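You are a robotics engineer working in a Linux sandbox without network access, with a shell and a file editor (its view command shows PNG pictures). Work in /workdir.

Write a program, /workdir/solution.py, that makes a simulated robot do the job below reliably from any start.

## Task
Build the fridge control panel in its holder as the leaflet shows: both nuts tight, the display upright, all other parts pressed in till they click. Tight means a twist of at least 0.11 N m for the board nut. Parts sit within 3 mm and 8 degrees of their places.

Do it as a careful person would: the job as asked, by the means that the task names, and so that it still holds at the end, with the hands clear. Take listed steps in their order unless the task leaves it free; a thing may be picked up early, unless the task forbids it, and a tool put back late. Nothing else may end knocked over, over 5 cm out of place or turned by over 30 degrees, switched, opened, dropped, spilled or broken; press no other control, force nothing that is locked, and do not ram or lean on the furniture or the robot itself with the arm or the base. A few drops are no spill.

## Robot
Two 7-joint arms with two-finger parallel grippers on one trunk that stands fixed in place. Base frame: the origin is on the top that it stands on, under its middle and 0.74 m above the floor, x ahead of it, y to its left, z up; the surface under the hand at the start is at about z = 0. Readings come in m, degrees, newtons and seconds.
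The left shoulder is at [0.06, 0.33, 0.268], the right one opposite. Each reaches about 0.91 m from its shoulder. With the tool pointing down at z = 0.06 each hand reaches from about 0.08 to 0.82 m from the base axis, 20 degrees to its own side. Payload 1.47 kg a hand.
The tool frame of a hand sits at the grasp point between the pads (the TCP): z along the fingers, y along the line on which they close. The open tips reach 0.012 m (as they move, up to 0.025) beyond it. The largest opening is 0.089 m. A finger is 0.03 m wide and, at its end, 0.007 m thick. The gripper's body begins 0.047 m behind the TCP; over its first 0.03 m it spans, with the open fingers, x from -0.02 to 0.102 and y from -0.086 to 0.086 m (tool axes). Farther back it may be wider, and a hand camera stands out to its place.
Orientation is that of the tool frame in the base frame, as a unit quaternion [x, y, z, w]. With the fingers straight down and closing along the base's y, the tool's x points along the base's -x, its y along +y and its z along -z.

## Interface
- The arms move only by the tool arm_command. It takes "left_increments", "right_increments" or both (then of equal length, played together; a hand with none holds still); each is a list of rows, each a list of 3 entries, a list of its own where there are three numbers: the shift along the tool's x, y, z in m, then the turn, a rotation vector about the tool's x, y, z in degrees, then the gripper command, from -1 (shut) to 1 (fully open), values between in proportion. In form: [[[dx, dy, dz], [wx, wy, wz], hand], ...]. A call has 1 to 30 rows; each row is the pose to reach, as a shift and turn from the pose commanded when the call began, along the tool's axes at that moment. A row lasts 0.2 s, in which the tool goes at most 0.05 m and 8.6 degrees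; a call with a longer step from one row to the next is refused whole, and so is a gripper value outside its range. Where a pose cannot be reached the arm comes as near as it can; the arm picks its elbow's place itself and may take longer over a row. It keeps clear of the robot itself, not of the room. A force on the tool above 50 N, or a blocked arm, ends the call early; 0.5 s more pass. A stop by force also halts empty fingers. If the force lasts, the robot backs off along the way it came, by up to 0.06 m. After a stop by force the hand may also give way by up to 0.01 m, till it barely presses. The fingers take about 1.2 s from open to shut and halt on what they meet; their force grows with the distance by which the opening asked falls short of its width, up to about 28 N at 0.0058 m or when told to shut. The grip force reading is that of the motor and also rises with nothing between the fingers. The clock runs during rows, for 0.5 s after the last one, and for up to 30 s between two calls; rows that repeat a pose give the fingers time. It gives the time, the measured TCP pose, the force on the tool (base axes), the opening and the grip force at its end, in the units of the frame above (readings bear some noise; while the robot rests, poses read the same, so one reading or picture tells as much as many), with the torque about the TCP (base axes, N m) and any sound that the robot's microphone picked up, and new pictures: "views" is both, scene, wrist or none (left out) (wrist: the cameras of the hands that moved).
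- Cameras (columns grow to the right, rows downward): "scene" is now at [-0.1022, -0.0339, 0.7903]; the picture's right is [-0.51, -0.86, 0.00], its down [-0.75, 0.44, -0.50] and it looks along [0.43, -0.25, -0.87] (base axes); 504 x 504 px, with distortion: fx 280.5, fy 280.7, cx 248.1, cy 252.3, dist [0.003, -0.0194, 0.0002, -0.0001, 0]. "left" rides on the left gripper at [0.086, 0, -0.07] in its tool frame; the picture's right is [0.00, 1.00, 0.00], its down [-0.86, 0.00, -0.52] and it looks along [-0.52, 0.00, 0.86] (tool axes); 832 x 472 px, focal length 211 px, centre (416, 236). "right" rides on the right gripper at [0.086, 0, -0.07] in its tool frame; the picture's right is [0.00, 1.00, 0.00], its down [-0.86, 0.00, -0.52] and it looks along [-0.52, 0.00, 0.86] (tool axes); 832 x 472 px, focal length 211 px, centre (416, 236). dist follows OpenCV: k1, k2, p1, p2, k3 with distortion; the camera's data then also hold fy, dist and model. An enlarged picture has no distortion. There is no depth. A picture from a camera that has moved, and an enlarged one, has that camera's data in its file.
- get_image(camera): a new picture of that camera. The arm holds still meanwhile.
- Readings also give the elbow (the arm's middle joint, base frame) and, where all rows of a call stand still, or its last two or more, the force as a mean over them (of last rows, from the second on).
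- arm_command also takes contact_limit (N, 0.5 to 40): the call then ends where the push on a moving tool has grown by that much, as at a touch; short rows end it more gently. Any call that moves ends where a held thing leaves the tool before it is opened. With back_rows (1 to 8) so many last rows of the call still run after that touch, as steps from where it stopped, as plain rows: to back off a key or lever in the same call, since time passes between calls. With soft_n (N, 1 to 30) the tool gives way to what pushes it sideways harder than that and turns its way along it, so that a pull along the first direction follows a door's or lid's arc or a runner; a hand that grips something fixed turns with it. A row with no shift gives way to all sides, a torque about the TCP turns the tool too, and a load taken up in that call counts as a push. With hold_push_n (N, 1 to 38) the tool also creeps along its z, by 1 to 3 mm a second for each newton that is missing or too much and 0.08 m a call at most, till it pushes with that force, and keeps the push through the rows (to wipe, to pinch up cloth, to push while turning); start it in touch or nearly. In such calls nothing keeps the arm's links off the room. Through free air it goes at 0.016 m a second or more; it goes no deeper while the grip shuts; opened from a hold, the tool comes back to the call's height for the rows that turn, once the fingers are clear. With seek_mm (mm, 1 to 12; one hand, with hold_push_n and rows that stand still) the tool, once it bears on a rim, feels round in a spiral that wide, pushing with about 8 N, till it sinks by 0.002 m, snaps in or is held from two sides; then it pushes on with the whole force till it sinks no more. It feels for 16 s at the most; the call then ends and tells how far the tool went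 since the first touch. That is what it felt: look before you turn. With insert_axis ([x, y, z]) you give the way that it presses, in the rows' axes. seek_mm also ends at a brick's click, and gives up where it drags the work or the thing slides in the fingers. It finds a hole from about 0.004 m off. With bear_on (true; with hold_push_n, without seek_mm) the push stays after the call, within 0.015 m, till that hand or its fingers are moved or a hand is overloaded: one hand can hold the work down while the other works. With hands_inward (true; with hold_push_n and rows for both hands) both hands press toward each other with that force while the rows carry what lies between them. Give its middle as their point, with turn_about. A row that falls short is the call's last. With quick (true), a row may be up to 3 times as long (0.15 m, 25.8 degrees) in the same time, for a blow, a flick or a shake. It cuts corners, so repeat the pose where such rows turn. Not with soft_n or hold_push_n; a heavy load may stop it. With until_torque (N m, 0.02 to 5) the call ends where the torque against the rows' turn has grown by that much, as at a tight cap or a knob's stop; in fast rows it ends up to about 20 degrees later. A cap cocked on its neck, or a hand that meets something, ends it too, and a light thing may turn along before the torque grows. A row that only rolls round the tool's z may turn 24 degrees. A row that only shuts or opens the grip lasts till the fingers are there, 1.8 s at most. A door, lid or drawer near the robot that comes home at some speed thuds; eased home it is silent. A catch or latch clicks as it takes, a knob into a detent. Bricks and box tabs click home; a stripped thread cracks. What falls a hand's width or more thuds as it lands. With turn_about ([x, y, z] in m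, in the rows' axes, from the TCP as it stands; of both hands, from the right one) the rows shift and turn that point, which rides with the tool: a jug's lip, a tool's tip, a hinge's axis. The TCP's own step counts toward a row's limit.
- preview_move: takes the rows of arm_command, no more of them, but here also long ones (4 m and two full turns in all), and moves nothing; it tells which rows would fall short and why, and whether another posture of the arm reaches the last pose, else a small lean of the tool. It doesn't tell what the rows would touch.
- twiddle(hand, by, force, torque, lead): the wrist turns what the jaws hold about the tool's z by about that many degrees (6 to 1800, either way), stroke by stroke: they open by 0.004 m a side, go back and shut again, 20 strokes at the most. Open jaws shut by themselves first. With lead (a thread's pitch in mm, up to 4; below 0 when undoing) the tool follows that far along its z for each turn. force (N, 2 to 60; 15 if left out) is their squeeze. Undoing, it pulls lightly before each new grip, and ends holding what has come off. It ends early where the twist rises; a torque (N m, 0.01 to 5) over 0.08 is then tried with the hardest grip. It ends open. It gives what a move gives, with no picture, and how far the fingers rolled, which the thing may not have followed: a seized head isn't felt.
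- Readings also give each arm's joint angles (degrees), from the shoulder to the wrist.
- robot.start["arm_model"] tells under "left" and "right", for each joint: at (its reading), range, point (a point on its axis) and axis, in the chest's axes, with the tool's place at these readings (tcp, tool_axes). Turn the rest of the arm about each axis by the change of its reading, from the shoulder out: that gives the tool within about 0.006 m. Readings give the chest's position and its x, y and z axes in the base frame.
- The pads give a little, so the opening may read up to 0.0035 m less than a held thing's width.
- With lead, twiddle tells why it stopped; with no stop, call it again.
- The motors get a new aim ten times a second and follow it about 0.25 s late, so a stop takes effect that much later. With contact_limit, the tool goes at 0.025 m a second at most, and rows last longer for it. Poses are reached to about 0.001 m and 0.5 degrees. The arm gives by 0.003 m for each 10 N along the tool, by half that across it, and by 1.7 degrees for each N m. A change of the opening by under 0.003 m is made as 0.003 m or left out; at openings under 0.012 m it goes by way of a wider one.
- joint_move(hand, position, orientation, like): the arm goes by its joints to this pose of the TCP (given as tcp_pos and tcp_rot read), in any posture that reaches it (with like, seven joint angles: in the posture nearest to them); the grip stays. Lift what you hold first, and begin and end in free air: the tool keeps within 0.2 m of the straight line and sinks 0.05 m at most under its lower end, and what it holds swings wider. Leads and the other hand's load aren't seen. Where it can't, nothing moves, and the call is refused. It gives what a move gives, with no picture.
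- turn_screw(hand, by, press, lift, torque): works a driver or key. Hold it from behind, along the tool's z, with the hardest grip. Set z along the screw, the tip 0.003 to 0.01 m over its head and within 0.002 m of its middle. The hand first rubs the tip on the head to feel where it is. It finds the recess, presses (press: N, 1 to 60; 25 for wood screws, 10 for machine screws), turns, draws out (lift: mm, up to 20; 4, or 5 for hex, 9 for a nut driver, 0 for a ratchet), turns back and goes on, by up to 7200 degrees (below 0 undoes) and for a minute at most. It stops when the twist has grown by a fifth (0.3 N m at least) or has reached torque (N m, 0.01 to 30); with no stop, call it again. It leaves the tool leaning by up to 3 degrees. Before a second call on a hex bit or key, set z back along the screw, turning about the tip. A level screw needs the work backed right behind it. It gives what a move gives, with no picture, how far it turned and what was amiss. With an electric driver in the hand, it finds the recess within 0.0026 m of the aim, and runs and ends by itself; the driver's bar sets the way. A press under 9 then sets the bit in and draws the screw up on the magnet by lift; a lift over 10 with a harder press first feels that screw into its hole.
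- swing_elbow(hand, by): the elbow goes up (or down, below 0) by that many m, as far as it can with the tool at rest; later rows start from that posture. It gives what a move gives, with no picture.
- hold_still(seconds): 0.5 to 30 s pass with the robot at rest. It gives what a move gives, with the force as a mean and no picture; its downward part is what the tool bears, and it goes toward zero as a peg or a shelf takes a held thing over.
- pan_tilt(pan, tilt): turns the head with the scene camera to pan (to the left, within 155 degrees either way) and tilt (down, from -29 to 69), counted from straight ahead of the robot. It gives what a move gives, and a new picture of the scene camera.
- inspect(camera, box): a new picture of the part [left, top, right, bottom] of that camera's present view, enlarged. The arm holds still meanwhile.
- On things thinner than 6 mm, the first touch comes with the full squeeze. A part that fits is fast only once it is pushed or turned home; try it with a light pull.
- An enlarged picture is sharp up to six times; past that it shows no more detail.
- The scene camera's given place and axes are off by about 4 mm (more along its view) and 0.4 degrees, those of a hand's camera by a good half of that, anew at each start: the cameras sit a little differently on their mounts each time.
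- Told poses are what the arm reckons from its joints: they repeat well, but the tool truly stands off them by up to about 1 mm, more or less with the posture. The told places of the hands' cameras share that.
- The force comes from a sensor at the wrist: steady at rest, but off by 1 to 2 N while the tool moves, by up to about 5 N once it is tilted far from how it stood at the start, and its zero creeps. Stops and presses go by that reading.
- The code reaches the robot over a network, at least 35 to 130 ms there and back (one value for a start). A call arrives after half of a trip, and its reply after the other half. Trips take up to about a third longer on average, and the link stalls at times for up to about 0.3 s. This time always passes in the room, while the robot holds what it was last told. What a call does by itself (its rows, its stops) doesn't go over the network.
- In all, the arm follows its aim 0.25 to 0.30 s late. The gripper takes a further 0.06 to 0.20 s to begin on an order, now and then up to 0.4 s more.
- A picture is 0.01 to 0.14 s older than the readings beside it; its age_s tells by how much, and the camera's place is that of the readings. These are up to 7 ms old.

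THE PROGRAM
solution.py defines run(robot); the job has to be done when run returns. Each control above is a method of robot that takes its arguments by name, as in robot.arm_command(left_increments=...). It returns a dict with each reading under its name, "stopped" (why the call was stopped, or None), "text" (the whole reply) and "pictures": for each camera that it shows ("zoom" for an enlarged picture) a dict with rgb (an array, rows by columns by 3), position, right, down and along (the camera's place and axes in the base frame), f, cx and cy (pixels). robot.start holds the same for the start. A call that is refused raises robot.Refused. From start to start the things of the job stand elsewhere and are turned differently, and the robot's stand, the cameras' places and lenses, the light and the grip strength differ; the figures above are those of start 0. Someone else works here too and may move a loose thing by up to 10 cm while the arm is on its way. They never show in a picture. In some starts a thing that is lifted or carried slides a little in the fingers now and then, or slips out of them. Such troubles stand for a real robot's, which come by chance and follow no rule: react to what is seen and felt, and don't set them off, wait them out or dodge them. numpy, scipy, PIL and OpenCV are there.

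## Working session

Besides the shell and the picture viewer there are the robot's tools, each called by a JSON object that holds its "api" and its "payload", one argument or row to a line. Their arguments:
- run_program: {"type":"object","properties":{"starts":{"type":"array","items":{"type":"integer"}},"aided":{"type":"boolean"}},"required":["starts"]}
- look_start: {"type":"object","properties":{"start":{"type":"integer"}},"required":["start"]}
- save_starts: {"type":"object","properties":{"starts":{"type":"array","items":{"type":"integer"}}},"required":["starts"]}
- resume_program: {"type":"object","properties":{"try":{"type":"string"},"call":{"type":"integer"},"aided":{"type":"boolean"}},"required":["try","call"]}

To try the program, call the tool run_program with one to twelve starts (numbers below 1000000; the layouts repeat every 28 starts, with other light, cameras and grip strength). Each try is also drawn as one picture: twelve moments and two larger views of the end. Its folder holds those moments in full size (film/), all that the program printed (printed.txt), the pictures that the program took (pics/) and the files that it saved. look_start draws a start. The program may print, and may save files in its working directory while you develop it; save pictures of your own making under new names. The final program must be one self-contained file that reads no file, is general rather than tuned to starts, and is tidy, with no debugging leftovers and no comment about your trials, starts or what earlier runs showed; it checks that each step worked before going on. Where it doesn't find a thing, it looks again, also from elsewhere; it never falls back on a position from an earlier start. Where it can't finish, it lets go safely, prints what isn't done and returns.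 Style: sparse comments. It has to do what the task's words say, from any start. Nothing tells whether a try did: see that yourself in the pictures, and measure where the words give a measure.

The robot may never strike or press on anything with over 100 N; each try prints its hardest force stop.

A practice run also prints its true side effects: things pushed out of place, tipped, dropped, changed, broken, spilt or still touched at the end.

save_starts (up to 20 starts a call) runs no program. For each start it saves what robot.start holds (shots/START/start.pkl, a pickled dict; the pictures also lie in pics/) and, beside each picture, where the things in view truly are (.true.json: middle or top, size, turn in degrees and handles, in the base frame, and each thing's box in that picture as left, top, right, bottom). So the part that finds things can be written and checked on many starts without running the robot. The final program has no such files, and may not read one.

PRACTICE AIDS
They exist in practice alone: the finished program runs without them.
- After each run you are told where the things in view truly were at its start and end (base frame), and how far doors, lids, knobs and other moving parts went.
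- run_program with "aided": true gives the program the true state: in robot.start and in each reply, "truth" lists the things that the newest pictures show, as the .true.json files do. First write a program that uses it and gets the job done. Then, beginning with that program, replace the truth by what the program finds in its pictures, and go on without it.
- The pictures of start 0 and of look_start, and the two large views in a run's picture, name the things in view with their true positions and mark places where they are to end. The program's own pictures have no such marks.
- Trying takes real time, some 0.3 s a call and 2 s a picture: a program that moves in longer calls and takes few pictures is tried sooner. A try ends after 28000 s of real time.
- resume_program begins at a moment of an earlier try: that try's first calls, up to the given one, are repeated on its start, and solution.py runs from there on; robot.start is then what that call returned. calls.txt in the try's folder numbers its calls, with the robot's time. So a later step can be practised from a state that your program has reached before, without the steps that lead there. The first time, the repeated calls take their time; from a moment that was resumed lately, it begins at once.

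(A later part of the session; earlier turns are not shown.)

```bash
cd /workdir; cat src/30_arm.py src/35_pilot.py src/40_bench.py
```

```text
# ---------------------------------------------------------------- driving an arm

FULL_OPENING = 0.0887
MOUNT_SPREAD = np.array([3, 3, 6, 5, 5, 5]) * MM


def straight(start, end, step=0.04, angle=0.12):
    """Evenly spaced poses after start, up to end."""
    change = start.step_to(end)
    count = int(max(np.linalg.norm(change[:3]) / step, np.linalg.norm(change[3:]) / angle)) + 1
    return [start.nudged(change * k / count) for k in range(1, count + 1)]


class Link:
    """The robot and its newest readings."""

    def __init__(self, robot):
        self.robot, self.readings, self.sounds = robot, dict(robot.start), []

    def call(self, name, **arguments):
        try:
            reply = getattr(self.robot, name)(**arguments)
        except self.robot.Refused as refusal:
            raise Refusal(f'{name} was refused: {refusal}') from None
        self.readings.update(reply)
        if reply.get('heard'):
            self.sounds.append(str(reply['heard']))
        return reply


class Arm:
    def __init__(self, link, side):
        self.link, self.side = link, side
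        self.chain = Chain(link.robot.start, side)
        self.grip = self.opening
        self.first = link.robot.start['pictures'][side]
        self.eye = self.tool.inv() @ camera_pose(self.first)
        self.mount, self.tint = np.zeros(6), np.ones(3)

    def reading(self, name):
        return np.array(self.link.readings[f'{self.side}_{name}'])

    @property
    def tool(self):
        return Pose(self.reading('tcp_pos'), Rotation.from_quat(self.reading('tcp_rot')).as_matrix())

    @property
    def joints(self):
        return np.radians(self.reading('joint angles'))

    @property
    def opening(self):
        return float(self.reading('opening'))

    def view(self, picture):
        tool = camera_pose(picture) @ self.eye.inv()
        screens = [(hand_screen(self.opening), tool), (Balls(self.chain.balls(self.joints[None])[0]), Pose())]
        return View(picture, self.mount, self.tint, tool, screens)

    def enlarge(self, low, high):
        """A new picture that holds a box of the whole view."""
        size = np.array(self.first['rgb'].shape[1::-1])
        low, high = np.clip([low, high], 0, size)
        half = size / 2 * max(((high - low) / size).max(), 1 / 6)
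        middle = np.clip((low + high) / 2, half, size - half)
        box = np.rint(np.r_[middle - half, middle + half]).astype(int).tolist()
        return self.view(self.link.call('inspect', camera=self.side, box=box)['pictures']['zoom'])

    def look(self, points):
        pixels = View(self.first).project(points, self.tool @ self.eye)
        return self.enlarge(pixels.min(0), pixels.max(0))

    def calibrate(self):
        """Finds how the camera sits on its mount from the sight of the fingers; tells whether it did."""
        sights = []
        for opening in (0.02, 0.05, FULL_OPENING):
            self.set_grip(opening)
            view = self.look(self.tool([(x, y, z) for x, z in ((-0.016, 0.03), (0.016, -0.015)) for y in (-0.06, 0.06)]))
            view.screens = []
            sights.append((view, finger_shape(self.opening), lambda x, view: (view.tool, view.mounted(x))))
        search = [(5 * MM, MM), (5 * MM, MM), (12 * MM, 2 * MM)] + [(0, 1)] * 3
        fit = fit_edges(sights, np.zeros(6), MOUNT_SPREAD, search, np.array([1.2, 0.8, 0.5, 0.4, 0.3]) * MM)
        if fit.score > 0.4:
            self.mount = fit.x
        return fit.score > 0.4

    def balls(self):
        hand = hand_balls(self.opening)
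        return np.vstack([self.chain.balls(self.joints[None])[0], np.c_[self.tool(hand[:, :3]), hand[:, 3]]])

    def command(self, rows, **options):
        """rows: a shift, a turn in degrees and an opening, in the tool's axes."""
        rows = [[np.array(shift, float).tolist(), np.array(degrees, float).tolist(),
                 float(np.clip(2 * opening / FULL_OPENING - 1, -1, 1))] for shift, degrees, opening in rows]
        return self.link.call('arm_command', **{f'{self.side}_increments': rows}, **options)

    def play(self, poses, **options):
        """Runs through tool poses, which count from the measured pose."""
        steps = [self.tool.inv() @ pose for pose in poses]
        return self.command([(step.p, np.degrees(turn_vector(step.R)), self.grip) for step in steps], **options)

    def move(self, pose, step=0.02, **options):
        distance = np.linalg.norm(pose.p - self.tool.p)
        return self.play(straight(self.tool, pose, max(step, distance / 29)), **options)

    def settle(self, pose):
        """Goes to a pose as closely as the motors' steps allow."""
        for _ in range(4):
            self.move(pose)
            miss = np.abs(self.tool.step_to(pose))
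            if miss[:2].max() < 0.6 * MM and miss[2] < MM and miss[3:].max() < 0.0055:
                return
        if miss[:3].max() > 2 * MM:
            raise Trouble(f'the {self.side} hand does not get to its place')

    def shift(self, by, step=0.02, **options):
        return self.move(self.tool.shifted(by), step, **options)

    def sink(self, depth, step=0.002, limit=4):
        """Goes down by depth or till it touches; returns how far it stopped short."""
        goal = self.tool.p[2] - depth
        self.shift(-EZ * depth, step, contact_limit=limit)
        return self.tool.p[2] - goal

    def rest(self, rows=2, **options):
        return self.play([self.tool] * rows, **options)

        self.grip = opening
        self.rest(3)

    def swing(self, posture):
        """Goes to a posture by the joints."""
        position, rotation = (v[0] for v in self.chain.tcp(posture[None]))
        reply = self.link.call('joint_move', hand=self.side, position=position.tolist(),
                               orientation=Rotation.from_matrix(rotation).as_quat().tolist(),
                               like=np.degrees(posture).tolist())
        if reply['stopped']:
            raise Trouble(f'the {self.side} arm was stopped on its way')


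@dataclass(eq=False)
class Thing:
    """pose is None while its place is not known; fitted tells that it is part of the panel."""
    kind: Kind
    pose: Pose = None
    fitted: bool = False

    def blocks(self, pose=None):
        posts = [(0, *self.kind.size), *self.kind.posts]
        return [Block((pose or self.pose) @ Pose((x * MM, 0, size[2] * MM / 2)), np.array(size) * MM / 2) for x, *size in posts]


class Pilot:
    """Moves the arms clear of the room, the things on the bench and each other."""

    def __init__(self, robot):
        self.link = Link(robot)
        self.left, self.right = Arm(self.link, 'left'), Arm(self.link, 'right')
        self.random = np.random.default_rng(1)
        self.room, self.things = [], []

    def known(self, skip=()):
        return [thing for thing in self.things if thing.pose and thing not in skip]

    def other(self, arm):
        return self.left if arm is self.right else self.right

    def space(self, arm, skip=(), opening=None, load=None, air=0.0):
        blocks = [block for thing in self.known(skip) for block in thing.blocks()]
        return Space(arm.chain, self.room, blocks, self.other(arm).balls(), arm.opening if opening is None else opening, load, air)

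    def drive(self, arm, space, postures, check):
        """Goes through postures; tells whether the way stayed free."""
        for posture in postures:
            begin = arm.joints
            count = int(space.distance(begin, posture) / 0.6) + 1
            for k in range(1, count + 1):
                aim = begin + (posture - begin) * k / count
                if not space.passable(arm.joints, aim, min(0, *space.clearance(np.array([arm.joints, aim]))) - 3 * MM):
                    return False
                arm.swing(aim)
                check()
        return True

    def travel(self, arm, space, goals, check=lambda: None):
        """Goes to the first of the postures to which there is a way; returns its index."""
        tried = []
        for index, goal in enumerate(goals):
            if len(tried) < 5 and all(space.distance(goal, before) > 0.3 for before in tried):
                tried.append(goal)
                for _ in range(3):
                    route = space.route(arm.joints, goal, self.random)
                    if route is None:
                        break
                    try:
                        if self.drive(arm, space, route, check):
                            return index
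                    except Refusal:
                        break
        raise Trouble(f'there is no free way for the {arm.side} arm')

    def go(self, arm, poses):
        """Takes the empty hand to one of the tool poses."""
        space = self.space(arm, air=0.008)
        postures = space.postures(poses, arm.joints)[0]
        if not len(postures):
            raise Trouble(f'a place is out of reach of the {arm.side} arm')
        self.travel(arm, space, postures[np.argsort(space.strain(postures) + 0.5 * space.distance(postures, arm.joints))])


# ---------------------------------------------------------------- getting to know the bench

POLE = Block.between((-0.15, -0.04, 0), (0.01, 0.04, 0.9))
LOOKOUTS = [  # x, distance from the wall, z, heading, lean
    (0.28, 0.2, 0.28, 180, 0.35), (0.28, 0.5, 0.28, 180, 0.35), (0.41, 0.5, 0.28, 180, 0), (0.41, 0.2, 0.28, 180, 0),
    (0.42, 0.3, 0.22, 90, 0), (0.42, 0.42, 0.22, -90, 0), (0.27, 0.55, 0.22, 90, 0), (0.27, 0.2, 0.22, 0, 0),
    (0.27, 0.4, 0.22, -90, 0)]
FUSE_IN_REST = Pose((0, 0, 11.8 * MM))


class Bench(Pilot):
    """What stands where."""

    def __init__(self, robot):
        super().__init__(robot)
        self.holder, self.board, self.cover, self.fuse_rest, self.fuse, self.display, self.relay, self.buzzer = self.things = [
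            Thing(kind) for kind in (HOLDER, BOARD, COVER, FUSE_REST, FUSE, DISPLAY, RELAY, BUZZER)]
        self.nuts, self.caps = [Thing(NUT), Thing(NUT)], [Thing(kind) for kind in CAPS]
        self.things[-1:-1] = self.nuts + self.caps
        self.holder.fitted = True
        self.wall = self.leaflet = self.clutter = None
        self.active = self.left

    @property
    def area(self):
        return (0.03, self.wall + 0.005), (0.64, self.wall + 0.75)

    def furnish(self):
        """Sets the room's blocks; what has not been seen yet counts as taken."""
        self.room = [Block.between((-1, -2, -1), (2, 2, 0)), Block.between((-2, -3, -1), (2, self.wall, 2)), POLE]
        if self.leaflet is None:
            self.room += [Block.between((0.56, -2, 0), (2, 2, 2)), Block.between((0.13, -2, 0), (2, 2, 0.16))]
            return
        beyond = self.area[1][1]
        self.room += [Block.between((-0.215, 0, -0.06), (0.215, 0.31, 0.002), self.leaflet @ LEAFLET_LEAN),
                      Block.between((self.leaflet.p[0] + 0.15, -2, 0), (2, 2, 2)),
                      Block.between((0.15, beyond + 0.02, 0), (2, 2, 0.16)),
                      Block.between((self.leaflet.p[0] - 0.02, beyond - 0.02, 0), (2, 2, 0.3))]

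    def prepare(self):
        self.wall = find_wall(self.right.view(self.right.first))
        if self.wall is None:
            self.wall = find_wall(self.right.enlarge((0, 0), (500, 280)))
        if self.wall is None:
            raise GiveUp('the edge of the bench is not in sight')
        self.furnish()
        for arm in (self.left, self.right):
            arm.tint = bench_tint(arm.view(arm.first), self.wall)
            if not arm.calibrate():
                self.go(arm, [Pose(arm.tool.p + (0, 0.03, 0.02), tool_down(np.pi, (0.4, 0)))])
                if not arm.calibrate():
                    raise GiveUp(f'the {arm.side} camera does not show its fingers')
        self.use(self.right)
        self.survey()

    def park(self, arm):
        ys = (0.33,) if arm is self.left else (self.wall + 0.13, self.wall + 0.18)
        self.go(arm, [Pose((x, y, 0.42), tool_down(np.pi)) for x in (0.33, 0.42) for y in ys])

    def use(self, arm):
        if arm is not self.active:
            self.park(self.active)
            self.active = arm

    def lookouts(self, near=None):
        """Pictures of the bench from above, those from near a point first."""
        self.use(self.right)
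        self.right.set_grip(FULL_OPENING)
        poses = [Pose((x, self.wall + y, z), tool_down(np.radians(heading), (lean, 0))) for x, y, z, heading, lean in LOOKOUTS]
        if near is not None:
            poses[:4] = sorted(poses[:4], key=lambda pose: np.linalg.norm(pose.p[:2] - near[:2]))
        for pose in poses:
            try:
                self.go(self.right, [pose, pose.shifted((0.03, 0, 0.03))])
            except Trouble:
                continue
            yield self.right.enlarge((156, 0), (676, 295)).behind([(Balls(np.vstack([POLE.balls(0.04), self.left.balls()])), Pose())])

    def screened(self, views, margin=4):
        """The views without the leaflet and the things that are known."""
        screens = [(thing.kind.screen(margin), thing.pose) for thing in self.known()]
        if self.leaflet:
            screens.append((Shape().solid(rectangle(0, 150, 430, 300), 0, 300), self.leaflet))
        return [view.behind(screens) for view in views]

    def detect(self, views, thing, least):
        if thing is self.fuse and self.fuse_rest.pose:
            pose, fit = refine(views, FUSE, self.fuse_rest.pose @ FUSE_IN_REST, 2.5 * MM)
            worth = fit.score * (fit.score > 0.4)
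            if worth:
                thing.pose = pose
                return
        pose, worth = find(self.screened(views), thing.kind, *self.area)
        if worth > least:
            thing.pose = pose

    def survey(self):
        views = []
        for view in self.lookouts():
            views.append(view)
            if len(views) < 4:
                continue
            if not self.holder.pose:
                self.detect(views, self.holder, 0.25)
                if not self.holder.pose:
                    continue
            self.leaflet = self.leaflet or find_leaflet(views[2:], self.holder.pose)
            for thing in self.things:
                if not thing.pose:
                    self.detect(views, thing, 0.2 if thing.kind.long else 0.28)
            if self.leaflet and all(thing.pose for thing in self.things):
                break
        if not self.leaflet:
            raise GiveUp('the holder or the leaflet is not in sight')
        self.clutter = Clutter(self.screened(views, 8), *self.area)
        self.furnish()

    def search(self, thing, near=None):
        """Looks for a thing that is not where it was."""
        wanted = [self.fuse_rest, thing] if thing is self.fuse else [thing]
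        for each in wanted:
            each.pose = None
        views = []
        for view in self.lookouts(near):
            views.append(view)
            for each in wanted:
                if not each.pose:
                    self.detect(views, each, 0.4 if len(views) < 4 else 0.2)
            if thing.pose:
                return
        raise GiveUp(f'the {thing.kind.name} is nowhere to be seen')

    def close_view(self, arm, points, skip):
        """A picture of points, without what other things hide."""
        near = [thing for thing in self.known(skip) if thing.kind.long or np.linalg.norm(thing.pose.p - points[0]) < 0.2]
        return arm.look(points).behind([(thing.kind.shape, thing.pose) for thing in near])

    def free_spots(self, thing, count):
        """Bare places of the bench near a thing, where the right hand works with ease."""
        low, high = self.area
        spots = ground(np.arange(0.12, 0.48, 0.01), np.arange(low[1] + 0.07, high[1] - 0.05, 0.01), 0).reshape(-1, 3)
        blocks = self.room[1:] + [block for other in self.known([thing]) for block in other.blocks()]
        gaps = np.minimum(self.clutter.gap(spots), block_gaps(np.c_[spots + EZ * MM, np.zeros(len(spots))], blocks))
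        gaps -= thing.kind.size[0] * MM / 2
        radius = np.linalg.norm((spots - self.right.chain.shoulder)[:, :2], axis=1)
        cost = np.linalg.norm(spots - thing.pose.p, axis=1) + 8 * np.maximum(0.035 - gaps, 0) + 3 * np.maximum(0.22 - radius, 0)
        chosen = []
        for index in np.argsort(cost):
            if len(chosen) < count and gaps[index] > 0.012 and all(np.linalg.norm(spots[index] - spot) > 0.035 for spot in chosen):
                chosen.append(spots[index])
        return chosen
```

```bash
cd /workdir; cat src/50_handling.py src/60_job.py
```

```text
# ---------------------------------------------------------------- taking things and putting them down

LEANS = ((0,), (25, -20), (45, -35))
SPARE = 0.013  # by how much the fingers open wider than a thing


def grasp(kind, heading, lean):
    """The tool's pose in the frame of a thing; if it leans, one corner of each pad holds the thing."""
    width, along, tip = np.array(kind.grip) * MM
    R, side = tool_down(heading) @ turn(EY * lean), -np.sign(lean)
    corner = (along + side * 3 * MM * np.cos(heading), 0, max(min(tip, 3 * MM), tip - 8 * MM) if lean else tip)
    return Pose(corner - R @ (side * 15 * MM, 0, tip_depth(width)), R)


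@dataclass
class Way:
    """A way to take a thing: the postures above it and above its target, and the grasp after a turn that keeps its look."""
    first: np.ndarray
    last: np.ndarray
    label: Pose
    grasp: Pose


class Handler(Bench):
    def __init__(self, robot):
        super().__init__(robot)
        self.held = self.hold = self.origin = None
        self.last_seen = {}

    @property
    def panel(self):
        return [thing for thing in self.things if thing.fitted]

    def ceiling(self, skip=None):
        """A height that clears all things on the bench."""
        blocks = [block for thing in self.known([skip or self.held]) for block in thing.blocks()]
        return max(block.pose.p[2] + np.abs(block.pose.R[2]) @ block.half for block in blocks) + 0.012

    def over(self, thing, tools, foot, near):
        """Postures above tool poses at which the thing's foot is at the given height, their cost and the poses' indices."""
        roll = 0.5 if thing.kind is NUT and foot > 0.02 else 0.0
        skip = [thing, self.fuse_rest] if thing is self.fuse else [thing]
        space = self.space(self.active, skip + self.panel, thing.kind.width + SPARE)
        return space.approaches(tools, max(self.ceiling(thing) - foot, 0.025), near, roll)

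    def cramped(self, thing, tools):
        """How little room the open fingers have at tool poses."""
        fingers = hand_balls(thing.kind.width + SPARE)[len(HAND_BALLS):]
        balls = np.array([np.c_[tool(fingers[:, :3]), fingers[:, 3]] for tool in tools])
        gaps = block_gaps(balls, [block for other in self.known([thing, self.fuse_rest]) for block in other.blocks()])
        gaps = np.minimum(gaps, np.maximum(self.clutter.gap(balls) - balls[..., 3], balls[..., 2] - 0.016))
        return np.clip(1 - gaps.min(1) / 0.008, 0, 1.5) ** 2

    def ways(self, thing, leans, targets):
        """Ways in which the active arm can take a thing and bring it to one of the targets, the best first."""
        arm, kind = self.active, thing.kind
        grasps = [grasp(kind, heading, np.radians(lean)) for lean in leans for heading in (0, np.pi)]
        labels = [Pose(R=turn(EZ * yaw)) for yaw in np.linspace(0, 2 * np.pi, kind.turns or 12, endpoint=False)]
        picks = [thing.pose @ label @ each for each in grasps for label in labels]
        first, cost, i = self.over(thing, picks, thing.pose.p[2], arm.joints)
        if not len(first):
            return []
        last, end_cost, j = self.over(thing, [target @ each for each in grasps for target in targets], targets[0].p[2],
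                                      first[cost.argmin()])
        space = self.space(arm)
        cost = cost + self.cramped(thing, picks)[i] + 0.2 * space.distance(first, arm.joints)
        cost = cost[:, None] + end_cost + 0.8 * space.distance(first[:, None], last)
        cost[(i // len(labels))[:, None] != j // len(targets)] = np.inf
        return [Way(first[a], last[cost[a].argmin()], labels[i[a] % len(labels)], grasps[i[a] // len(labels)])
                for a in np.argsort(cost.min(1, initial=np.inf)) if np.isfinite(cost[a]).any()]

    def stages(self, thing):
        """Poses in which a thing may be put down for a new grip."""
        if thing.kind.long or thing is self.fuse and self.origin:
            return [self.origin]
        return [Pose.flat(*spot, yaw) for spot in self.free_spots(thing, 3) for yaw in np.arange(6) * np.pi / 3]

    def lose(self, thing, why):
        self.last_seen[thing], thing.pose = thing.pose.p, None
        raise Trouble(f'the {thing.kind.name} {why}')

    def sight(self, thing):
        """Measures a loose thing from above."""
        kind, before = thing.kind, thing.pose
        view = self.close_view(self.active, before(kind.corners(0.02)), [thing, self.fuse_rest])
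        pose, fit = best_fit([view], kind, [before] if kind.long else lies(kind, before), 5 * MM)
        if fit.score < 0.45:
            self.lose(thing, 'is not where it was')
        turned = wrap(pose.yaw - before.yaw, 2 * np.pi / max(kind.turns, 1))
        thing.pose = Pose(pose.p, turn(EZ * (before.yaw + turned - pose.yaw)) @ pose.R)
        if kind is BOARD and pose.tilt < 0.14:
            thing.pose = Pose(pose.p, pose.R @ turn(EX * -np.arcsin(pose.R[2, 1])))
        if np.linalg.norm(pose.p - before.p) > 0.012 or abs(turned) > 0.3:
            raise Trouble(f'the {kind.name} has moved')

    def holding(self):
        return self.held is not None and -4.5 * MM < self.active.opening - self.held.kind.width < 3 * MM

    def check_hold(self):
        self.held.pose = self.active.tool @ self.hold
        if not self.holding():
            raise Trouble(f'the {self.held.kind.name} is not in the fingers')

    def take(self, thing, ways):
        """Picks a thing up in the first of the ways that the arm gets to, and returns that way."""
        arm, kind = self.active, thing.kind
        arm.set_grip(kind.width + SPARE)
        way = ways[self.travel(arm, self.space(arm, air=0.005), [way.first for way in ways])]
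        self.sight(thing)
        goal = thing.pose @ way.label @ way.grasp
        arm.settle(goal.shifted(EZ * 0.018))
        if arm.sink(0.018, 0.003, 5) > 1.5 * MM:
            raise Trouble(f'the fingers do not get round the {kind.name}')
        arm.set_grip(0)
        self.held, self.hold, self.origin = thing, way.grasp.inv(), thing.pose @ way.label
        self.check_hold()
        arm.shift(EZ * max(self.ceiling() - thing.pose.p[2], 0.025), 0.01)
        self.check_hold()
        return way

    def bring(self, targets, near):
        """Carries the held thing to above one of the targets, and returns that one."""
        arm, thing = self.active, self.held
        postures, cost, index = self.over(thing, [target @ self.hold.inv() for target in targets], targets[0].p[2], near)
        half = np.array(thing.kind.size[:2]) * MM / 2 + 3 * MM
        load = Block.between((*-half, 0), (*half, max(thing.kind.height, 0.02)), self.hold).balls(0.01)
        space = self.space(arm, [thing], load=load, air=0.004)
        order = np.argsort(cost + space.distance(postures, near))
        return targets[index[order[self.travel(arm, space, postures[order], self.check_hold)]]]

    def release(self, spare=SPARE):
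        arm = self.active
        arm.set_grip(self.held.kind.width + spare)
        self.held = None

    def rise(self):
        arm = self.active
        lowest = self.held.pose.p[2] if self.held else arm.tool.p[2] - 0.032
        if lowest < self.ceiling() - 2 * MM:
            arm.shift(EZ * (self.ceiling() - lowest), 0.01)

    def put_down(self, near):
        arm, thing = self.active, self.held
        target = self.bring(self.stages(thing), near)
        arm.settle((target @ self.hold.inv()).shifted(EZ * 0.012))
        arm.sink(0.016, 0.0015, 2)
        self.check_hold()
        self.release()
        thing.pose = target
        self.rise()

    def fetch(self, thing, target, before=lambda way: None):
        """Takes a thing in a grip that suits its target, if need be by way of a free spot, and brings it above the target."""
        kind = thing.kind
        for arm, leans in itertools.product((self.right, self.left), LEANS[kind is FUSE:]):
            direct = kind.long or kind is FUSE or (arm is self.right and leans == LEANS[0])
            self.use(arm)
            ways = self.ways(thing, leans, [target] if direct else self.stages(thing))
            if not ways:
                continue
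            before(ways[0])
            way = self.take(thing, ways)
            if direct:
                return self.bring([target], way.last)
            self.put_down(way.last)
            return self.fetch(thing, target)
        raise GiveUp(f'the {kind.name} is out of reach')

    def recover(self):
        """Leaves the hand empty and above the things."""
        arm, thing = self.active, self.held
        if thing:
            thing.pose = arm.tool @ self.hold
        if self.holding():
            self.rise()
            self.put_down(arm.joints)
            return
        if thing:
            self.last_seen[thing], thing.pose = thing.pose.p, None
            self.release()
        self.rise()


# ---------------------------------------------------------------- the job

NUT_OPENING = 0.0255


@dataclass
class Seat:
    """Where a part belongs on its base, in mm: the place along it and the height of the part's foot when home.

    proud: how much higher it stands when merely put in. rim: how much higher it stands if it has missed.
    pin: the shape of a pin that it goes onto, and the height of that shape.
    """
    base: Thing
    along: float
    height: float
    proud: float
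    rim: float
    pin: tuple = None

    @property
    def pose(self):
        return self.base.pose @ Pose((self.along * MM, 0, self.height * MM))


class Builder(Handler):
    def __init__(self, robot):
        super().__init__(robot)
        self.seats = {self.board: Seat(self.holder, 0, 26, 0, 9),
                      self.nuts[0]: Seat(self.board, STUDS[1], 2.5, 5.5, 10, (STUD, 2)),
                      self.nuts[1]: Seat(self.board, STUDS[0], 2.5, 5.5, 10, (STUD, 2)),
                      self.fuse: Seat(self.board, -98, 9, 4, 8),
                      self.buzzer: Seat(self.board, -32, 3, 2, 5),
                      self.relay: Seat(self.board, -62, 3, 2, 5),
                      self.display: Seat(self.board, 12, 3, 2, 5),
                      self.cover: Seat(self.holder, 0, 18, 1, 5.3),
                      **{cap: Seat(self.cover, along, 28, 1, 6, (STEM, 34)) for cap, along in zip(self.caps, KEYS)}}

    def heard(self, sound):
        return sum(sound in each for each in self.link.sounds)

    def measure_plate(self, way):
        """A long part hides its seat, so the empty hand looks at that first, from where it will be with the part."""
        arm, plate = self.active, self.holder.pose
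        arm.set_grip(FULL_OPENING)
        self.travel(arm, self.space(arm, air=0.005), [way.last])
        arm.settle(arm.tool.shifted(plate.R[:, 0] * 0.035 * np.sign(plate.R[:, 0] @ arm.tool.R[:, 0]) + EZ * 0.015))
        shape = NUT_PAIR if self.board.fitted else PLATE
        view = self.close_view(arm, plate(HOLDER.corners()), self.panel)
        pose, fit = fit_pose([view], shape, plate, LEVEL, (0.003, 0.003, 0.001, 0.01),
                             [(4 * MM, 0.7 * MM)] * 2 + [(0, 1), (0.015, 0.005)])
        if fit.score < 0.35:
            raise Trouble('the back plate is not in sight')
        self.holder.pose = Pose.flat(*pose.p[:2], 0, pose.yaw)

    def measure_hold(self, view):
        """Finds the held thing in a view and returns its pose."""
        kind, pose = self.held.kind, view.tool @ self.hold
        if kind.long:
            pose, fit = fit_pose([view], kind.shape, pose, FREE, (0.004, 0.001, 0.001, 0.01, 0.03, 0.01),
                                 [(8 * MM, MM), (0, 1), (0, 1), (0, 1), (0.06, 0.008), (0, 1)], Pose.flat(*pose.p, pose.yaw),
                                 reach=np.array([2, 1.2, 0.7, 0.5]) * MM)
        else:
            pose, fit = fit_pose([view], kind.shape, pose, FLAT, (0.003, 0.0005, 0.01 if kind.turns else 1e-6),
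                                 [(5 * MM, 0.5 * MM), (0, 1), (0, 1)], Pose.flat(*pose.p, pose.yaw))
        if fit.score < 0.35:
            raise Trouble(f'the {kind.name} has slid in the fingers')
        self.hold = view.tool.inv() @ pose
        return pose

    def aim(self, seat, pin):
        """Looks at the held part and its seat; returns the tool pose that brings it home, and the pin's offset."""
        thing, base = self.held, seat.base
        self.check_hold()
        points = np.vstack([seat.pose(thing.kind.corners(0.025)), thing.pose(thing.kind.corners())])
        view = self.close_view(self.active, points, [thing, base, self.holder])
        view = view.behind([(thing.kind.shape, self.measure_hold(view))])
        if not thing.kind.long:
            pose, fit = fit_pose([view], base.kind.shape, base.pose, FLAT, (0.003, 0.003, 0.005), [(3 * MM, 0.6 * MM)] * 2 + [(0, 1)])
            if fit.score < 0.35:
                raise Trouble(f'the place of the {thing.kind.name} is not in sight')
            base.pose = pose
        if seat.pin and pin is None:
            expected = base.pose @ Pose((seat.along * MM, 0, seat.pin[1] * MM))
            pose, fit = fit_pose([view], seat.pin[0], expected, (0, 1), (0.001, 0.001), [(1.6 * MM, 0.4 * MM)] * 2,
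                                 reach=(0.7 * MM, 0.5 * MM))
            pin = (pose.p - expected.p) * (fit.score > 0.5)
        pin = np.zeros(3) if pin is None else pin
        return seat.pose.shifted(pin) @ self.hold.inv(), pin

    def lower(self, seat):
        """Puts the held part into its seat, where it is left in the grip."""
        arm, thing = self.active, self.held
        hover = (max(seat.rim, 13 * thing.kind.long) + 4) * MM
        goal, pin = self.aim(seat, None)
        for shift in ((0, 0), (0, 0), (1, 0), (-1, 0), (0, 1), (0, -1)):
            arm.settle(goal.shifted(EZ * hover))
            goal, pin = self.aim(seat, pin)
            arm.settle(goal.shifted(EZ * hover + seat.pose.R @ (*shift, 0) * MM))
            above = arm.sink(hover + MM, 0.001, 3) - MM
            self.check_hold()
            if above < (seat.proud + seat.rim) / 2 * MM:
                return
            arm.shift(EZ * (hover - above), 0.004)
        raise Trouble(f'the {thing.kind.name} does not go into its place')

    def push(self, forces):
        """Pushes harder and harder; tells whether something clicked home."""
        arm, before = self.active, self.heard('snap')
        start = arm.tool.p
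        for force in forces:
            arm.rest(6, hold_push_n=force)
            if self.heard('snap') > before:
                break
            if np.linalg.norm((arm.tool.p - start)[:2]) > 5 * MM:
                break
        arm.shift(EZ * (force * 0.3 - 0.5) * MM)
        return self.heard('snap') > before

    def touch(self, thing, seat):
        """Puts the shut fingers on a part in its seat; returns by how much it stands above its home."""
        arm = self.active
        self.rise()
        arm.set_grip(0)
        top = seat.pose((-0.03 * thing.kind.long, 0, thing.kind.height + tip_depth(0)))
        headings = seat.pose.yaw + np.array([0, np.pi]) + np.pi / 2 * (thing is self.fuse)
        tools = [Pose(top, tool_down(heading)) for heading in headings]
        space = self.space(arm, self.panel + [thing])
        postures, cost, index = space.approaches(tools, self.ceiling() - top[2] + 0.032, arm.joints)
        order = np.argsort(cost + space.distance(postures, arm.joints))
        tool = tools[index[order[self.travel(arm, self.space(arm), postures[order])]]]
        hover = (seat.rim + 3) * MM
        arm.settle(tool.shifted(EZ * hover))
        return arm.sink(hover + 2 * MM, 0.001, 2) - 2 * MM

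    def stroke(self, sweep, pace, torque):
        """Takes a new grip of a nut and turns it, leaning on it lightly; tells whether the twist rose by torque."""
        arm = self.active
        begin, up = arm.tool, -EZ * MM
        back, forth = (np.linspace(0, sweep, int(np.ceil(sweep / step)) + 1)[1:] for step in (24, pace))
        rows = [(0 * up, 0 * EZ, NUT_OPENING)] + [(up, -EZ * angle, NUT_OPENING) for angle in (*back, sweep)]
        rows += [(up, -EZ * sweep, 0)] + [(0 * up, EZ * (angle - sweep), 0) for angle in (*forth, sweep)]
        stopped = arm.command(rows, until_torque=torque)['stopped']
        if stopped:
            arm.set_grip(NUT_OPENING)
            arm.settle(begin)
        elif arm.opening < NUT.width - 4.5 * MM:
            raise Trouble('the nut has come off its stud')
        return bool(stopped)

    def screw(self, nut, seat):
        """Runs a nut that sits on its stud down and tightens it."""
        arm = self.active
        space = self.space(arm, self.nuts + [self.holder], NUT_OPENING)
        low = arm.tool.shifted(EZ * (seat.pose.p[2] + 4.5 * MM + tip_depth(NUT.width) - arm.tool.p[2]))
        posture = arm.chain.reach(arm.joints[None], low.p[None], low.R[None])[0]
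        sweep = 96 if space.can_roll(posture, np.radians(50)).all() else 36
        arm.move(arm.tool @ Pose(R=turn(EZ * np.radians(sweep / 2))))
        arm.set_grip(NUT_OPENING)
        self.held = None
        arm.settle(low @ Pose(R=turn(EZ * np.radians(sweep / 2))))
        for turned in range(0, 3000, sweep):
            if self.stroke(sweep, 24 if turned < 1750 else 7, 0.1):
                break
        tight = any(self.stroke(36, 2, 0.17) for _ in range(6))
        arm.set_grip(NUT_OPENING)
        return tight

    def confirm(self, thing, seat):
        """Checks in a picture that a part is in its seat."""
        self.rise()
        kind = thing.kind
        view = self.close_view(self.active, seat.pose(kind.corners(0.02)), [thing, seat.base, self.holder])
        pose, fit = refine([view], kind, seat.pose, 2 * MM)
        if fit.score < 0.35 or np.linalg.norm(pose.p - seat.pose.p) > 3 * MM or pose.tilt > 0.03:
            thing.pose = pose
            raise Trouble(f'the {kind.name} does not sit in its place')
        thing.pose = Pose.flat(*pose.p[:2], seat.pose.p[2], pose.yaw)

    def fit(self, thing):
        seat, kind = self.seats[thing], thing.kind
        self.fetch(thing, seat.pose, self.measure_plate if kind.long else lambda way: None)
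        self.lower(seat)
        arm = self.active
        if kind is NUT:
            if not self.screw(thing, seat) or self.touch(thing, seat) > 1.5 * MM:
                raise GiveUp('a nut is not tight')
        elif kind is BOARD:
            self.release()
        else:
            clicked = kind is not FUSE and self.push((9, 16))
            self.release(0.008)
            if not clicked:
                if self.touch(thing, seat) > (seat.proud + seat.rim) / 2 * MM + MM:
                    raise GiveUp(f'the {kind.name} sits askew')
                if not self.push((12, 20, 28, 37)):
                    raise GiveUp(f'the {kind.name} does not click')
        thing.pose = seat.pose
        self.confirm(thing, seat)
        thing.fitted = True

    def build(self):
        self.prepare()
        for thing in self.seats:
            for _ in range(8):
                try:
                    if not thing.pose:
                        self.search(thing, self.last_seen.get(thing))
                    self.fit(thing)
                    break
                except Trouble as trouble:
                    print(f'Trying again: {trouble}.')
                    self.recover()
            else:
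                raise GiveUp(f'the {thing.kind.name} could not be fitted')
        self.park(self.active)


def run(robot):
    builder = Builder(robot)
    try:
        builder.build()
        print('The panel is built.')
    except (GiveUp, Trouble) as reason:
        left = ', '.join(thing.kind.name for thing in builder.seats if not thing.fitted)
        print(f'Stopped, because {reason}. Not fitted: {left}.')
        builder.recover()
```

```bash
cd /workdir; cat src/10_fit.py
```

```text
# ---------------------------------------------------------------- edge models and their fit to pictures

BRIGHT = np.array([1, 1, 1]) / 3
RED = np.array([1, -0.5, -0.5])
GREEN = np.array([-0.5, 1, -0.5])
BLUE = np.array([-0.7, -0.3, 1])
YELLOW = np.array([0.5, 0.5, -1])
ORANGE = np.array([1, 0, -1])
ANY = np.zeros(3)


def rectangle(x, y, length, width):
    return np.array([x, y]) + np.array([[-1, -1], [1, -1], [1, 1], [-1, 1]]) * [length / 2, width / 2]


def circle(x, y, diameter, corners=36):
    angle = np.arange(corners) * 2 * np.pi / corners
    return np.array([x, y]) + np.c_[np.cos(angle), np.sin(angle)] * diameter / 2


def side_normals(polygon):
    return np.cross(unit(np.c_[np.roll(polygon, -1, 0) - polygon, np.zeros(len(polygon))]), EZ)


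class Shape:
    """Edges and hiding solids of a thing, given in mm.

    Each edge point has a tangent, a direction that points into the thing, the colour that grows
    in that direction, and the normals of the two faces that meet there.
    """

    def __init__(self, spacing=2.0):
        self.spacing = spacing
        self.rows = []
        self.solids = []

    def line(self, a, b, inward, colour=ANY, faces=(EZ, EZ), outline=False, tag=0):
        a, b = np.asarray(a, float), np.asarray(b, float)
        count = max(1, int(round(np.linalg.norm(b - a) / self.spacing)))
        for share in (np.arange(count) + 0.5) / count:
            self.rows.append(np.r_[(a + share * (b - a)) * MM, unit(b - a), inward, colour, *faces, outline, tag])
        return self

    def patch(self, polygon, z, colour=ANY, tag=0):
        """A flat mark; its corners run counter-clockwise."""
        for a, b in zip(polygon, np.roll(polygon, -1, 0)):
            self.line(np.r_[a, z], np.r_[b, z], np.cross(EZ, unit(np.r_[b - a, 0])), colour, tag=tag)
        return self

    def solid(self, polygon, low, high, bevel=0.0):
        out = side_normals(polygon)
        offsets = np.r_[(out[:, :2] * polygon).sum(1), high, -low] - bevel
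        self.solids.append((np.vstack([out, EZ, -EZ]), offsets * MM))
        return self

    def prism(self, polygon, low, high, colour=ANY, foot=True, creases=False, bevel=0.0, tag=0):
        """A convex upright solid: its outline in its colour, and its inner edges if asked."""
        out = side_normals(polygon)
        for a, b, side, before in zip(polygon, np.roll(polygon, -1, 0), out, np.roll(out, 1, 0)):
            corner = (side + before) * (1 - side @ before)
            edges = [(np.r_[a, high], np.r_[b, high], EZ, side + EZ), (np.r_[a, low], np.r_[a, high], before, corner),
                     (np.r_[a, low], np.r_[b, low], -EZ, side - EZ)]
            for start, end, face, outward in edges[:2 + foot]:
                self.line(start - bevel * outward, end - bevel * outward, -side - face, colour, (side, face),
                          not (creases and face is EZ), tag)
        return self.solid(polygon, low, high, bevel)

    def socket(self, inner, outer, low, high, tag=0):
        """A pale rim."""
        self.patch(outer, high, ANY, tag).patch(inner, high, -BRIGHT, tag)
        step = max(1, len(inner) // 8)
        for k in range(0, len(inner), step):
            self.solid(np.array([inner[k - step], outer[k - step], outer[k], inner[k]]), low, high)
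        return self

    def add(self, other, pose=Pose()):
        for row in other.rows:
            vectors = row[:18].reshape(6, 3) @ pose.R.T
            self.rows.append(np.r_[vectors[0] + pose.p, *vectors[1:3], row[9:12], *vectors[4:], row[18:]])
        self.solids += [(normals @ pose.R.T, offsets + normals @ pose.R.T @ pose.p) for normals, offsets in other.solids]
        return self

    def done(self):
        rows = np.array(self.rows)
        self.points, self.tangents, self.inward, self.colour, self.face_a, self.face_b = np.split(rows[:, :18], 6, 1)
        self.outline, self.tag = rows[:, 18] > 0, rows[:, 19].astype(int)
        return self

    def hides(self, eye, points, slack=0.6 * MM):
        hidden = np.zeros(len(points), bool)
        rays = points - eye
        end = 1 - slack / np.linalg.norm(rays, axis=1)
        for normals, offsets in self.solids:
            rate = rays @ normals.T
            rate[np.abs(rate) < 1e-12] = 1e-12
            at = (offsets - 0.15 * MM - normals @ eye) / rate
            enter = np.where(rate < 0, at, 0).max(1)
            leave = np.where(rate > 0, at, 1).min(1)
            hidden |= enter < np.minimum(leave, end)
        return hidden

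    def seen_from(self, eye):
        """Indices of the edge points in sight, and their colours."""
        rays = eye - self.points
        a, b = (rays * self.face_a).sum(1) > 0, (rays * self.face_b).sum(1) > 0
        index = np.flatnonzero((a != b) | (a & b & ~self.outline))
        index = index[~self.hides(eye, self.points[index])]
        crease = (a & b & (self.face_a != self.face_b).any(1))[index]
        return index, np.where(crease[:, None], 0, self.colour[index])


class Balls:
    """Balls that hide what lies behind them."""

    def __init__(self, balls):
        self.balls = balls

    def hides(self, eye, points):
        length = np.linalg.norm(points - eye, axis=1)
        rays, hidden = (points - eye) / length[:, None], np.zeros(len(points), bool)
        for centre, radius in zip(self.balls[:, :3] - eye, self.balls[:, 3]):
            along = rays @ centre
            hidden |= (centre @ centre - along ** 2 < radius ** 2) & (along > 0) & (along < length)
        return hidden


def camera_pose(picture):
    axes = np.c_[picture['right'], picture['down'], picture['along']]
    return Pose(picture['position'], Rotation.from_matrix(axes).as_matrix())


class View:
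    """A picture with the corrected pose of its camera, and the shapes that hide parts of it."""

    def __init__(self, picture, mount=np.zeros(6), tint=np.ones(3), tool=None, screens=()):
        self.told = camera_pose(picture)
        self.camera = self.mounted(mount)
        self.f = picture['f']
        self.centre = np.array([picture['cx'], picture['cy']]) - 0.5
        self.tool, self.screens = tool, list(screens)
        self.rgb = picture['rgb']
        self.size = np.array(self.rgb.shape[1::-1])
        self.image = cv2.GaussianBlur((self.rgb / tint).astype(np.float32), (0, 0), 0.8)

    def mounted(self, mount):
        return self.told @ Pose().nudged(mount[:6])

    def behind(self, screens):
        view = copy.copy(self)
        view.screens = self.screens + list(screens)
        return view

    def project(self, points, camera=None):
        camera = camera or self.camera
        local = (np.asarray(points) - camera.p) @ camera.R
        return self.centre + self.f * local[..., :2] / np.maximum(local[..., 2:], 1e-4)

    def shows(self, points, border=3):
        points = np.asarray(points)
        pixels = self.project(points)
        seen = ((pixels > border) & (pixels < self.size - border)).all(-1)
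        for shape, pose in self.screens:
            back = pose.inv()
            seen[seen] = ~shape.hides(back(self.camera.p), back(points[seen]))
        return seen

    def sample(self, pixels):
        flat = np.asarray(pixels, np.float32).reshape(len(pixels), -1, 2)
        values = cv2.remap(self.image, flat, None, cv2.INTER_LINEAR, borderMode=cv2.BORDER_REPLICATE)
        return values.reshape(*np.shape(pixels)[:-1], 3)


def grey_tint(pixels):
    """The colour cast, from pixels of which most are grey."""
    shares = (pixels + 1) / (pixels + 1).mean(1, keepdims=True)
    tint = np.median(shares, 0)
    for width in (0.1, 0.05, 0.03):
        weight = np.exp(-((shares - tint) ** 2).sum(1) / width ** 2) + 1e-12
        tint = weight @ shares / weight.sum()
    return tint


class Sighting:
    """The edge points of one shape in one view, and the picture's contrast across each of them."""

    def __init__(self, view, shape, place, x, reach):
        self.view, self.place = view, place
        pose, camera = place(x, view)
        index, colour = shape.seen_from(pose.inv()(camera.p))
        keep = view.shows(pose(shape.points[index]))
        self.index, colour = index[keep], colour[keep]
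        self.points, self.tag = shape.points[self.index], shape.tag[self.index]
        self.origin = self.pixels(x)
        along = unit(view.project(pose(self.points + 0.2 * MM * shape.tangents[self.index]), camera) - self.origin + 1e-9)
        inward = view.project(pose(self.points + 0.2 * MM * shape.inward[self.index]), camera) - self.origin
        self.normal = along[:, ::-1] * [1, -1]
        self.normal *= np.where((self.normal * inward).sum(1) < 0, -1, 1)[:, None]
        self.pixel = np.maximum((pose(self.points) - camera.p) @ camera.R[:, 2], 0.02) / view.f
        self.steps = int(np.clip(reach / self.pixel.min(), 2, 90)) + 3 if len(self.index) else 3
        self.contrast = np.zeros((len(self.index), 2 * self.steps - 1))
        if len(self.index):
            self.contrast = self.profile(along, colour, shape.spacing * MM)

    def profile(self, along, colour, spacing):
        across = np.arange(-self.steps, self.steps + 1)[:, None, None] * self.normal[:, None, None]
        width = np.clip(0.4 * spacing / self.pixel, 0.7, 4)[:, None] * np.linspace(-1, 1, 5)
        spots = self.origin[:, None, None] + across + (width[..., None] * along[:, None])[:, None]
        values = self.view.sample(spots).mean(2)
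        level = cv2.blur(values.mean(2), (9, 1))[:, 1:-1] + 25
        slope = (values[:, 2:] - values[:, :-2]) / level[..., None]
        signed = (slope * colour[:, None]).sum(2)
        return np.where(colour.any(1)[:, None], np.maximum(signed, 0), np.sqrt((slope ** 2).mean(2)))

    def pixels(self, x):
        pose, camera = self.place(x, self.view)
        return self.view.project(pose(self.points), camera)

    def offsets(self, x):
        return ((self.pixels(x) - self.origin) * self.normal).sum(1)

    def slopes(self, x):
        here = self.offsets(x)
        return np.array([self.offsets(x + step) - here for step in np.eye(len(x)) * 1e-5]).T / 1e-5

    def support(self, offsets, blur):
        votes = self.contrast / (self.contrast + 0.06)
        votes = cv2.GaussianBlur(votes.astype(np.float32), (0, 1), blur, sigmaY=1e-3)
        column = np.clip(np.rint(offsets).astype(int) + self.steps - 1, 0, votes.shape[1] - 1)
        return votes[np.arange(len(votes)), column].sum(-1)

    def peaks(self, reach):
        """Offset of the nearest clear edge from each point, and a weight for it."""
        at = np.arange(self.contrast.shape[1]) - self.steps + 1
        c = self.contrast
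        top = np.pad((c[:, 1:-1] >= c[:, :-2]) & (c[:, 1:-1] > c[:, 2:]), ((0, 0), (1, 1)))
        width = np.maximum(reach / self.pixel, 1.5)[:, None]
        best = np.clip((top * c * np.exp(-(at / width) ** 2)).argmax(1), 1, len(at) - 2)
        rows = np.arange(len(c))
        left, middle, right = c[rows, best - 1], c[rows, best], c[rows, best + 1]
        shift = np.clip(0.5 * (left - right) / np.minimum(left - 2 * middle + right, -1e-6), -0.5, 0.5)
        return at[best] + shift, top[rows, best] * middle ** 2 / (middle ** 2 + 0.04 ** 2)


@dataclass
class Fit:
    x: np.ndarray
    score: float
    count: int
    sightings: list
    hits: list

    def share(self, tag):
        hits = np.concatenate([hit[s.tag == tag] for s, hit in zip(self.sightings, self.hits)] + [[]])
        return hits.mean() if len(hits) else 0.0


def fit_edges(items, x, spread, search=None, reach=(1.2 * MM, 0.7 * MM, 0.5 * MM)):
    """Fits parameters x so that shapes lie on the edges of pictures.

    items: (view, shape, place), where place(x, view) gives the poses of shape and camera.
    spread: how far each parameter may be off. search: (span, step) of each, for a first grid search.
    """
    prior = np.array(x, float)
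    x = prior.copy()

    def sight(far):
        return [s for s in (Sighting(*item, x, far) for item in items) if len(s.index)]

    if search is not None:
        axes = [np.linspace(-span, span, 2 * int(round(span / step)) + 1) for span, step in search]
        grid = np.array(list(itertools.product(*axes)))
        votes = np.zeros(len(grid))
        for probe, item in ((Sighting(*item, x, 0), item) for item in items):
            if len(probe.index):
                slopes = probe.slopes(x)
                far = (np.abs(slopes) @ [span for span, _ in search] * probe.pixel).max()
                blur = max(0.35 * np.median(np.abs(slopes) @ [step * (span > 0) for span, step in search]), 0.6)
                sighting = Sighting(*item, x, far)
                for part in np.array_split(np.arange(len(grid)), len(grid) // 1500 + 1):
                    votes[part] += sighting.support(grid[part] @ slopes.T, blur)
        x = x + grid[np.argmax(votes * (1 - 0.02 * ((grid / spread) ** 2).mean(1)))]
    sightings, hits = [], []
    for far in reach:
        sightings = sight(far)
        if not sightings:
            return Fit(x, 0.0, 0, [], [])
        found, strength = (np.concatenate(v) for v in zip(*(s.peaks(far) for s in sightings)))
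        pixel = np.concatenate([s.pixel for s in sightings])
        noise = np.maximum(0.3 * far / pixel, 0.6)
        slopes = np.vstack([s.slopes(x) for s in sightings])
        step = np.zeros(len(x))
        for _ in range(6):
            miss = found - slopes @ step
            weight = 0.3 * strength / (noise ** 2 + miss ** 2) * noise ** 2 / (noise ** 2 + 0.25 * miss ** 2)
            normal = slopes.T @ (weight[:, None] * slopes) + np.diag(1 / np.square(spread))
            step = np.linalg.solve(normal, slopes.T @ (weight * found) + (prior - x) / np.square(spread))
        x = x + step
        hit = strength * (np.abs(found - slopes @ step) < np.maximum(0.45 * MM / pixel, 1.2))
        hits = np.split(hit, np.cumsum([len(s.index) for s in sightings])[:-1])
    return Fit(x, float(hit.mean()), len(hit), sightings, hits)


FLAT = (0, 1, 5)
LEVEL = (0, 1, 2, 5)
FREE = (0, 1, 2, 3, 4, 5)


def fit_pose(views, shape, pose, free=FLAT, spread=(0.01, 0.01, 0.2), search=None, frame=None, **more):
    """Fits a pose, which moves along and about the free axes of a frame (the base, if none)."""
    frame = frame or Pose()
    local = frame.inv() @ pose

    def posed(x):
        step = np.zeros(6)
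        step[list(free)] = x
        return frame @ local.nudged(step)

    items = [(view, shape, lambda x, view: (posed(x), view.camera)) for view in views]
    fit = fit_edges(items, np.zeros(len(free)), np.array(spread), search, **more)
    return posed(fit.x), fit
```

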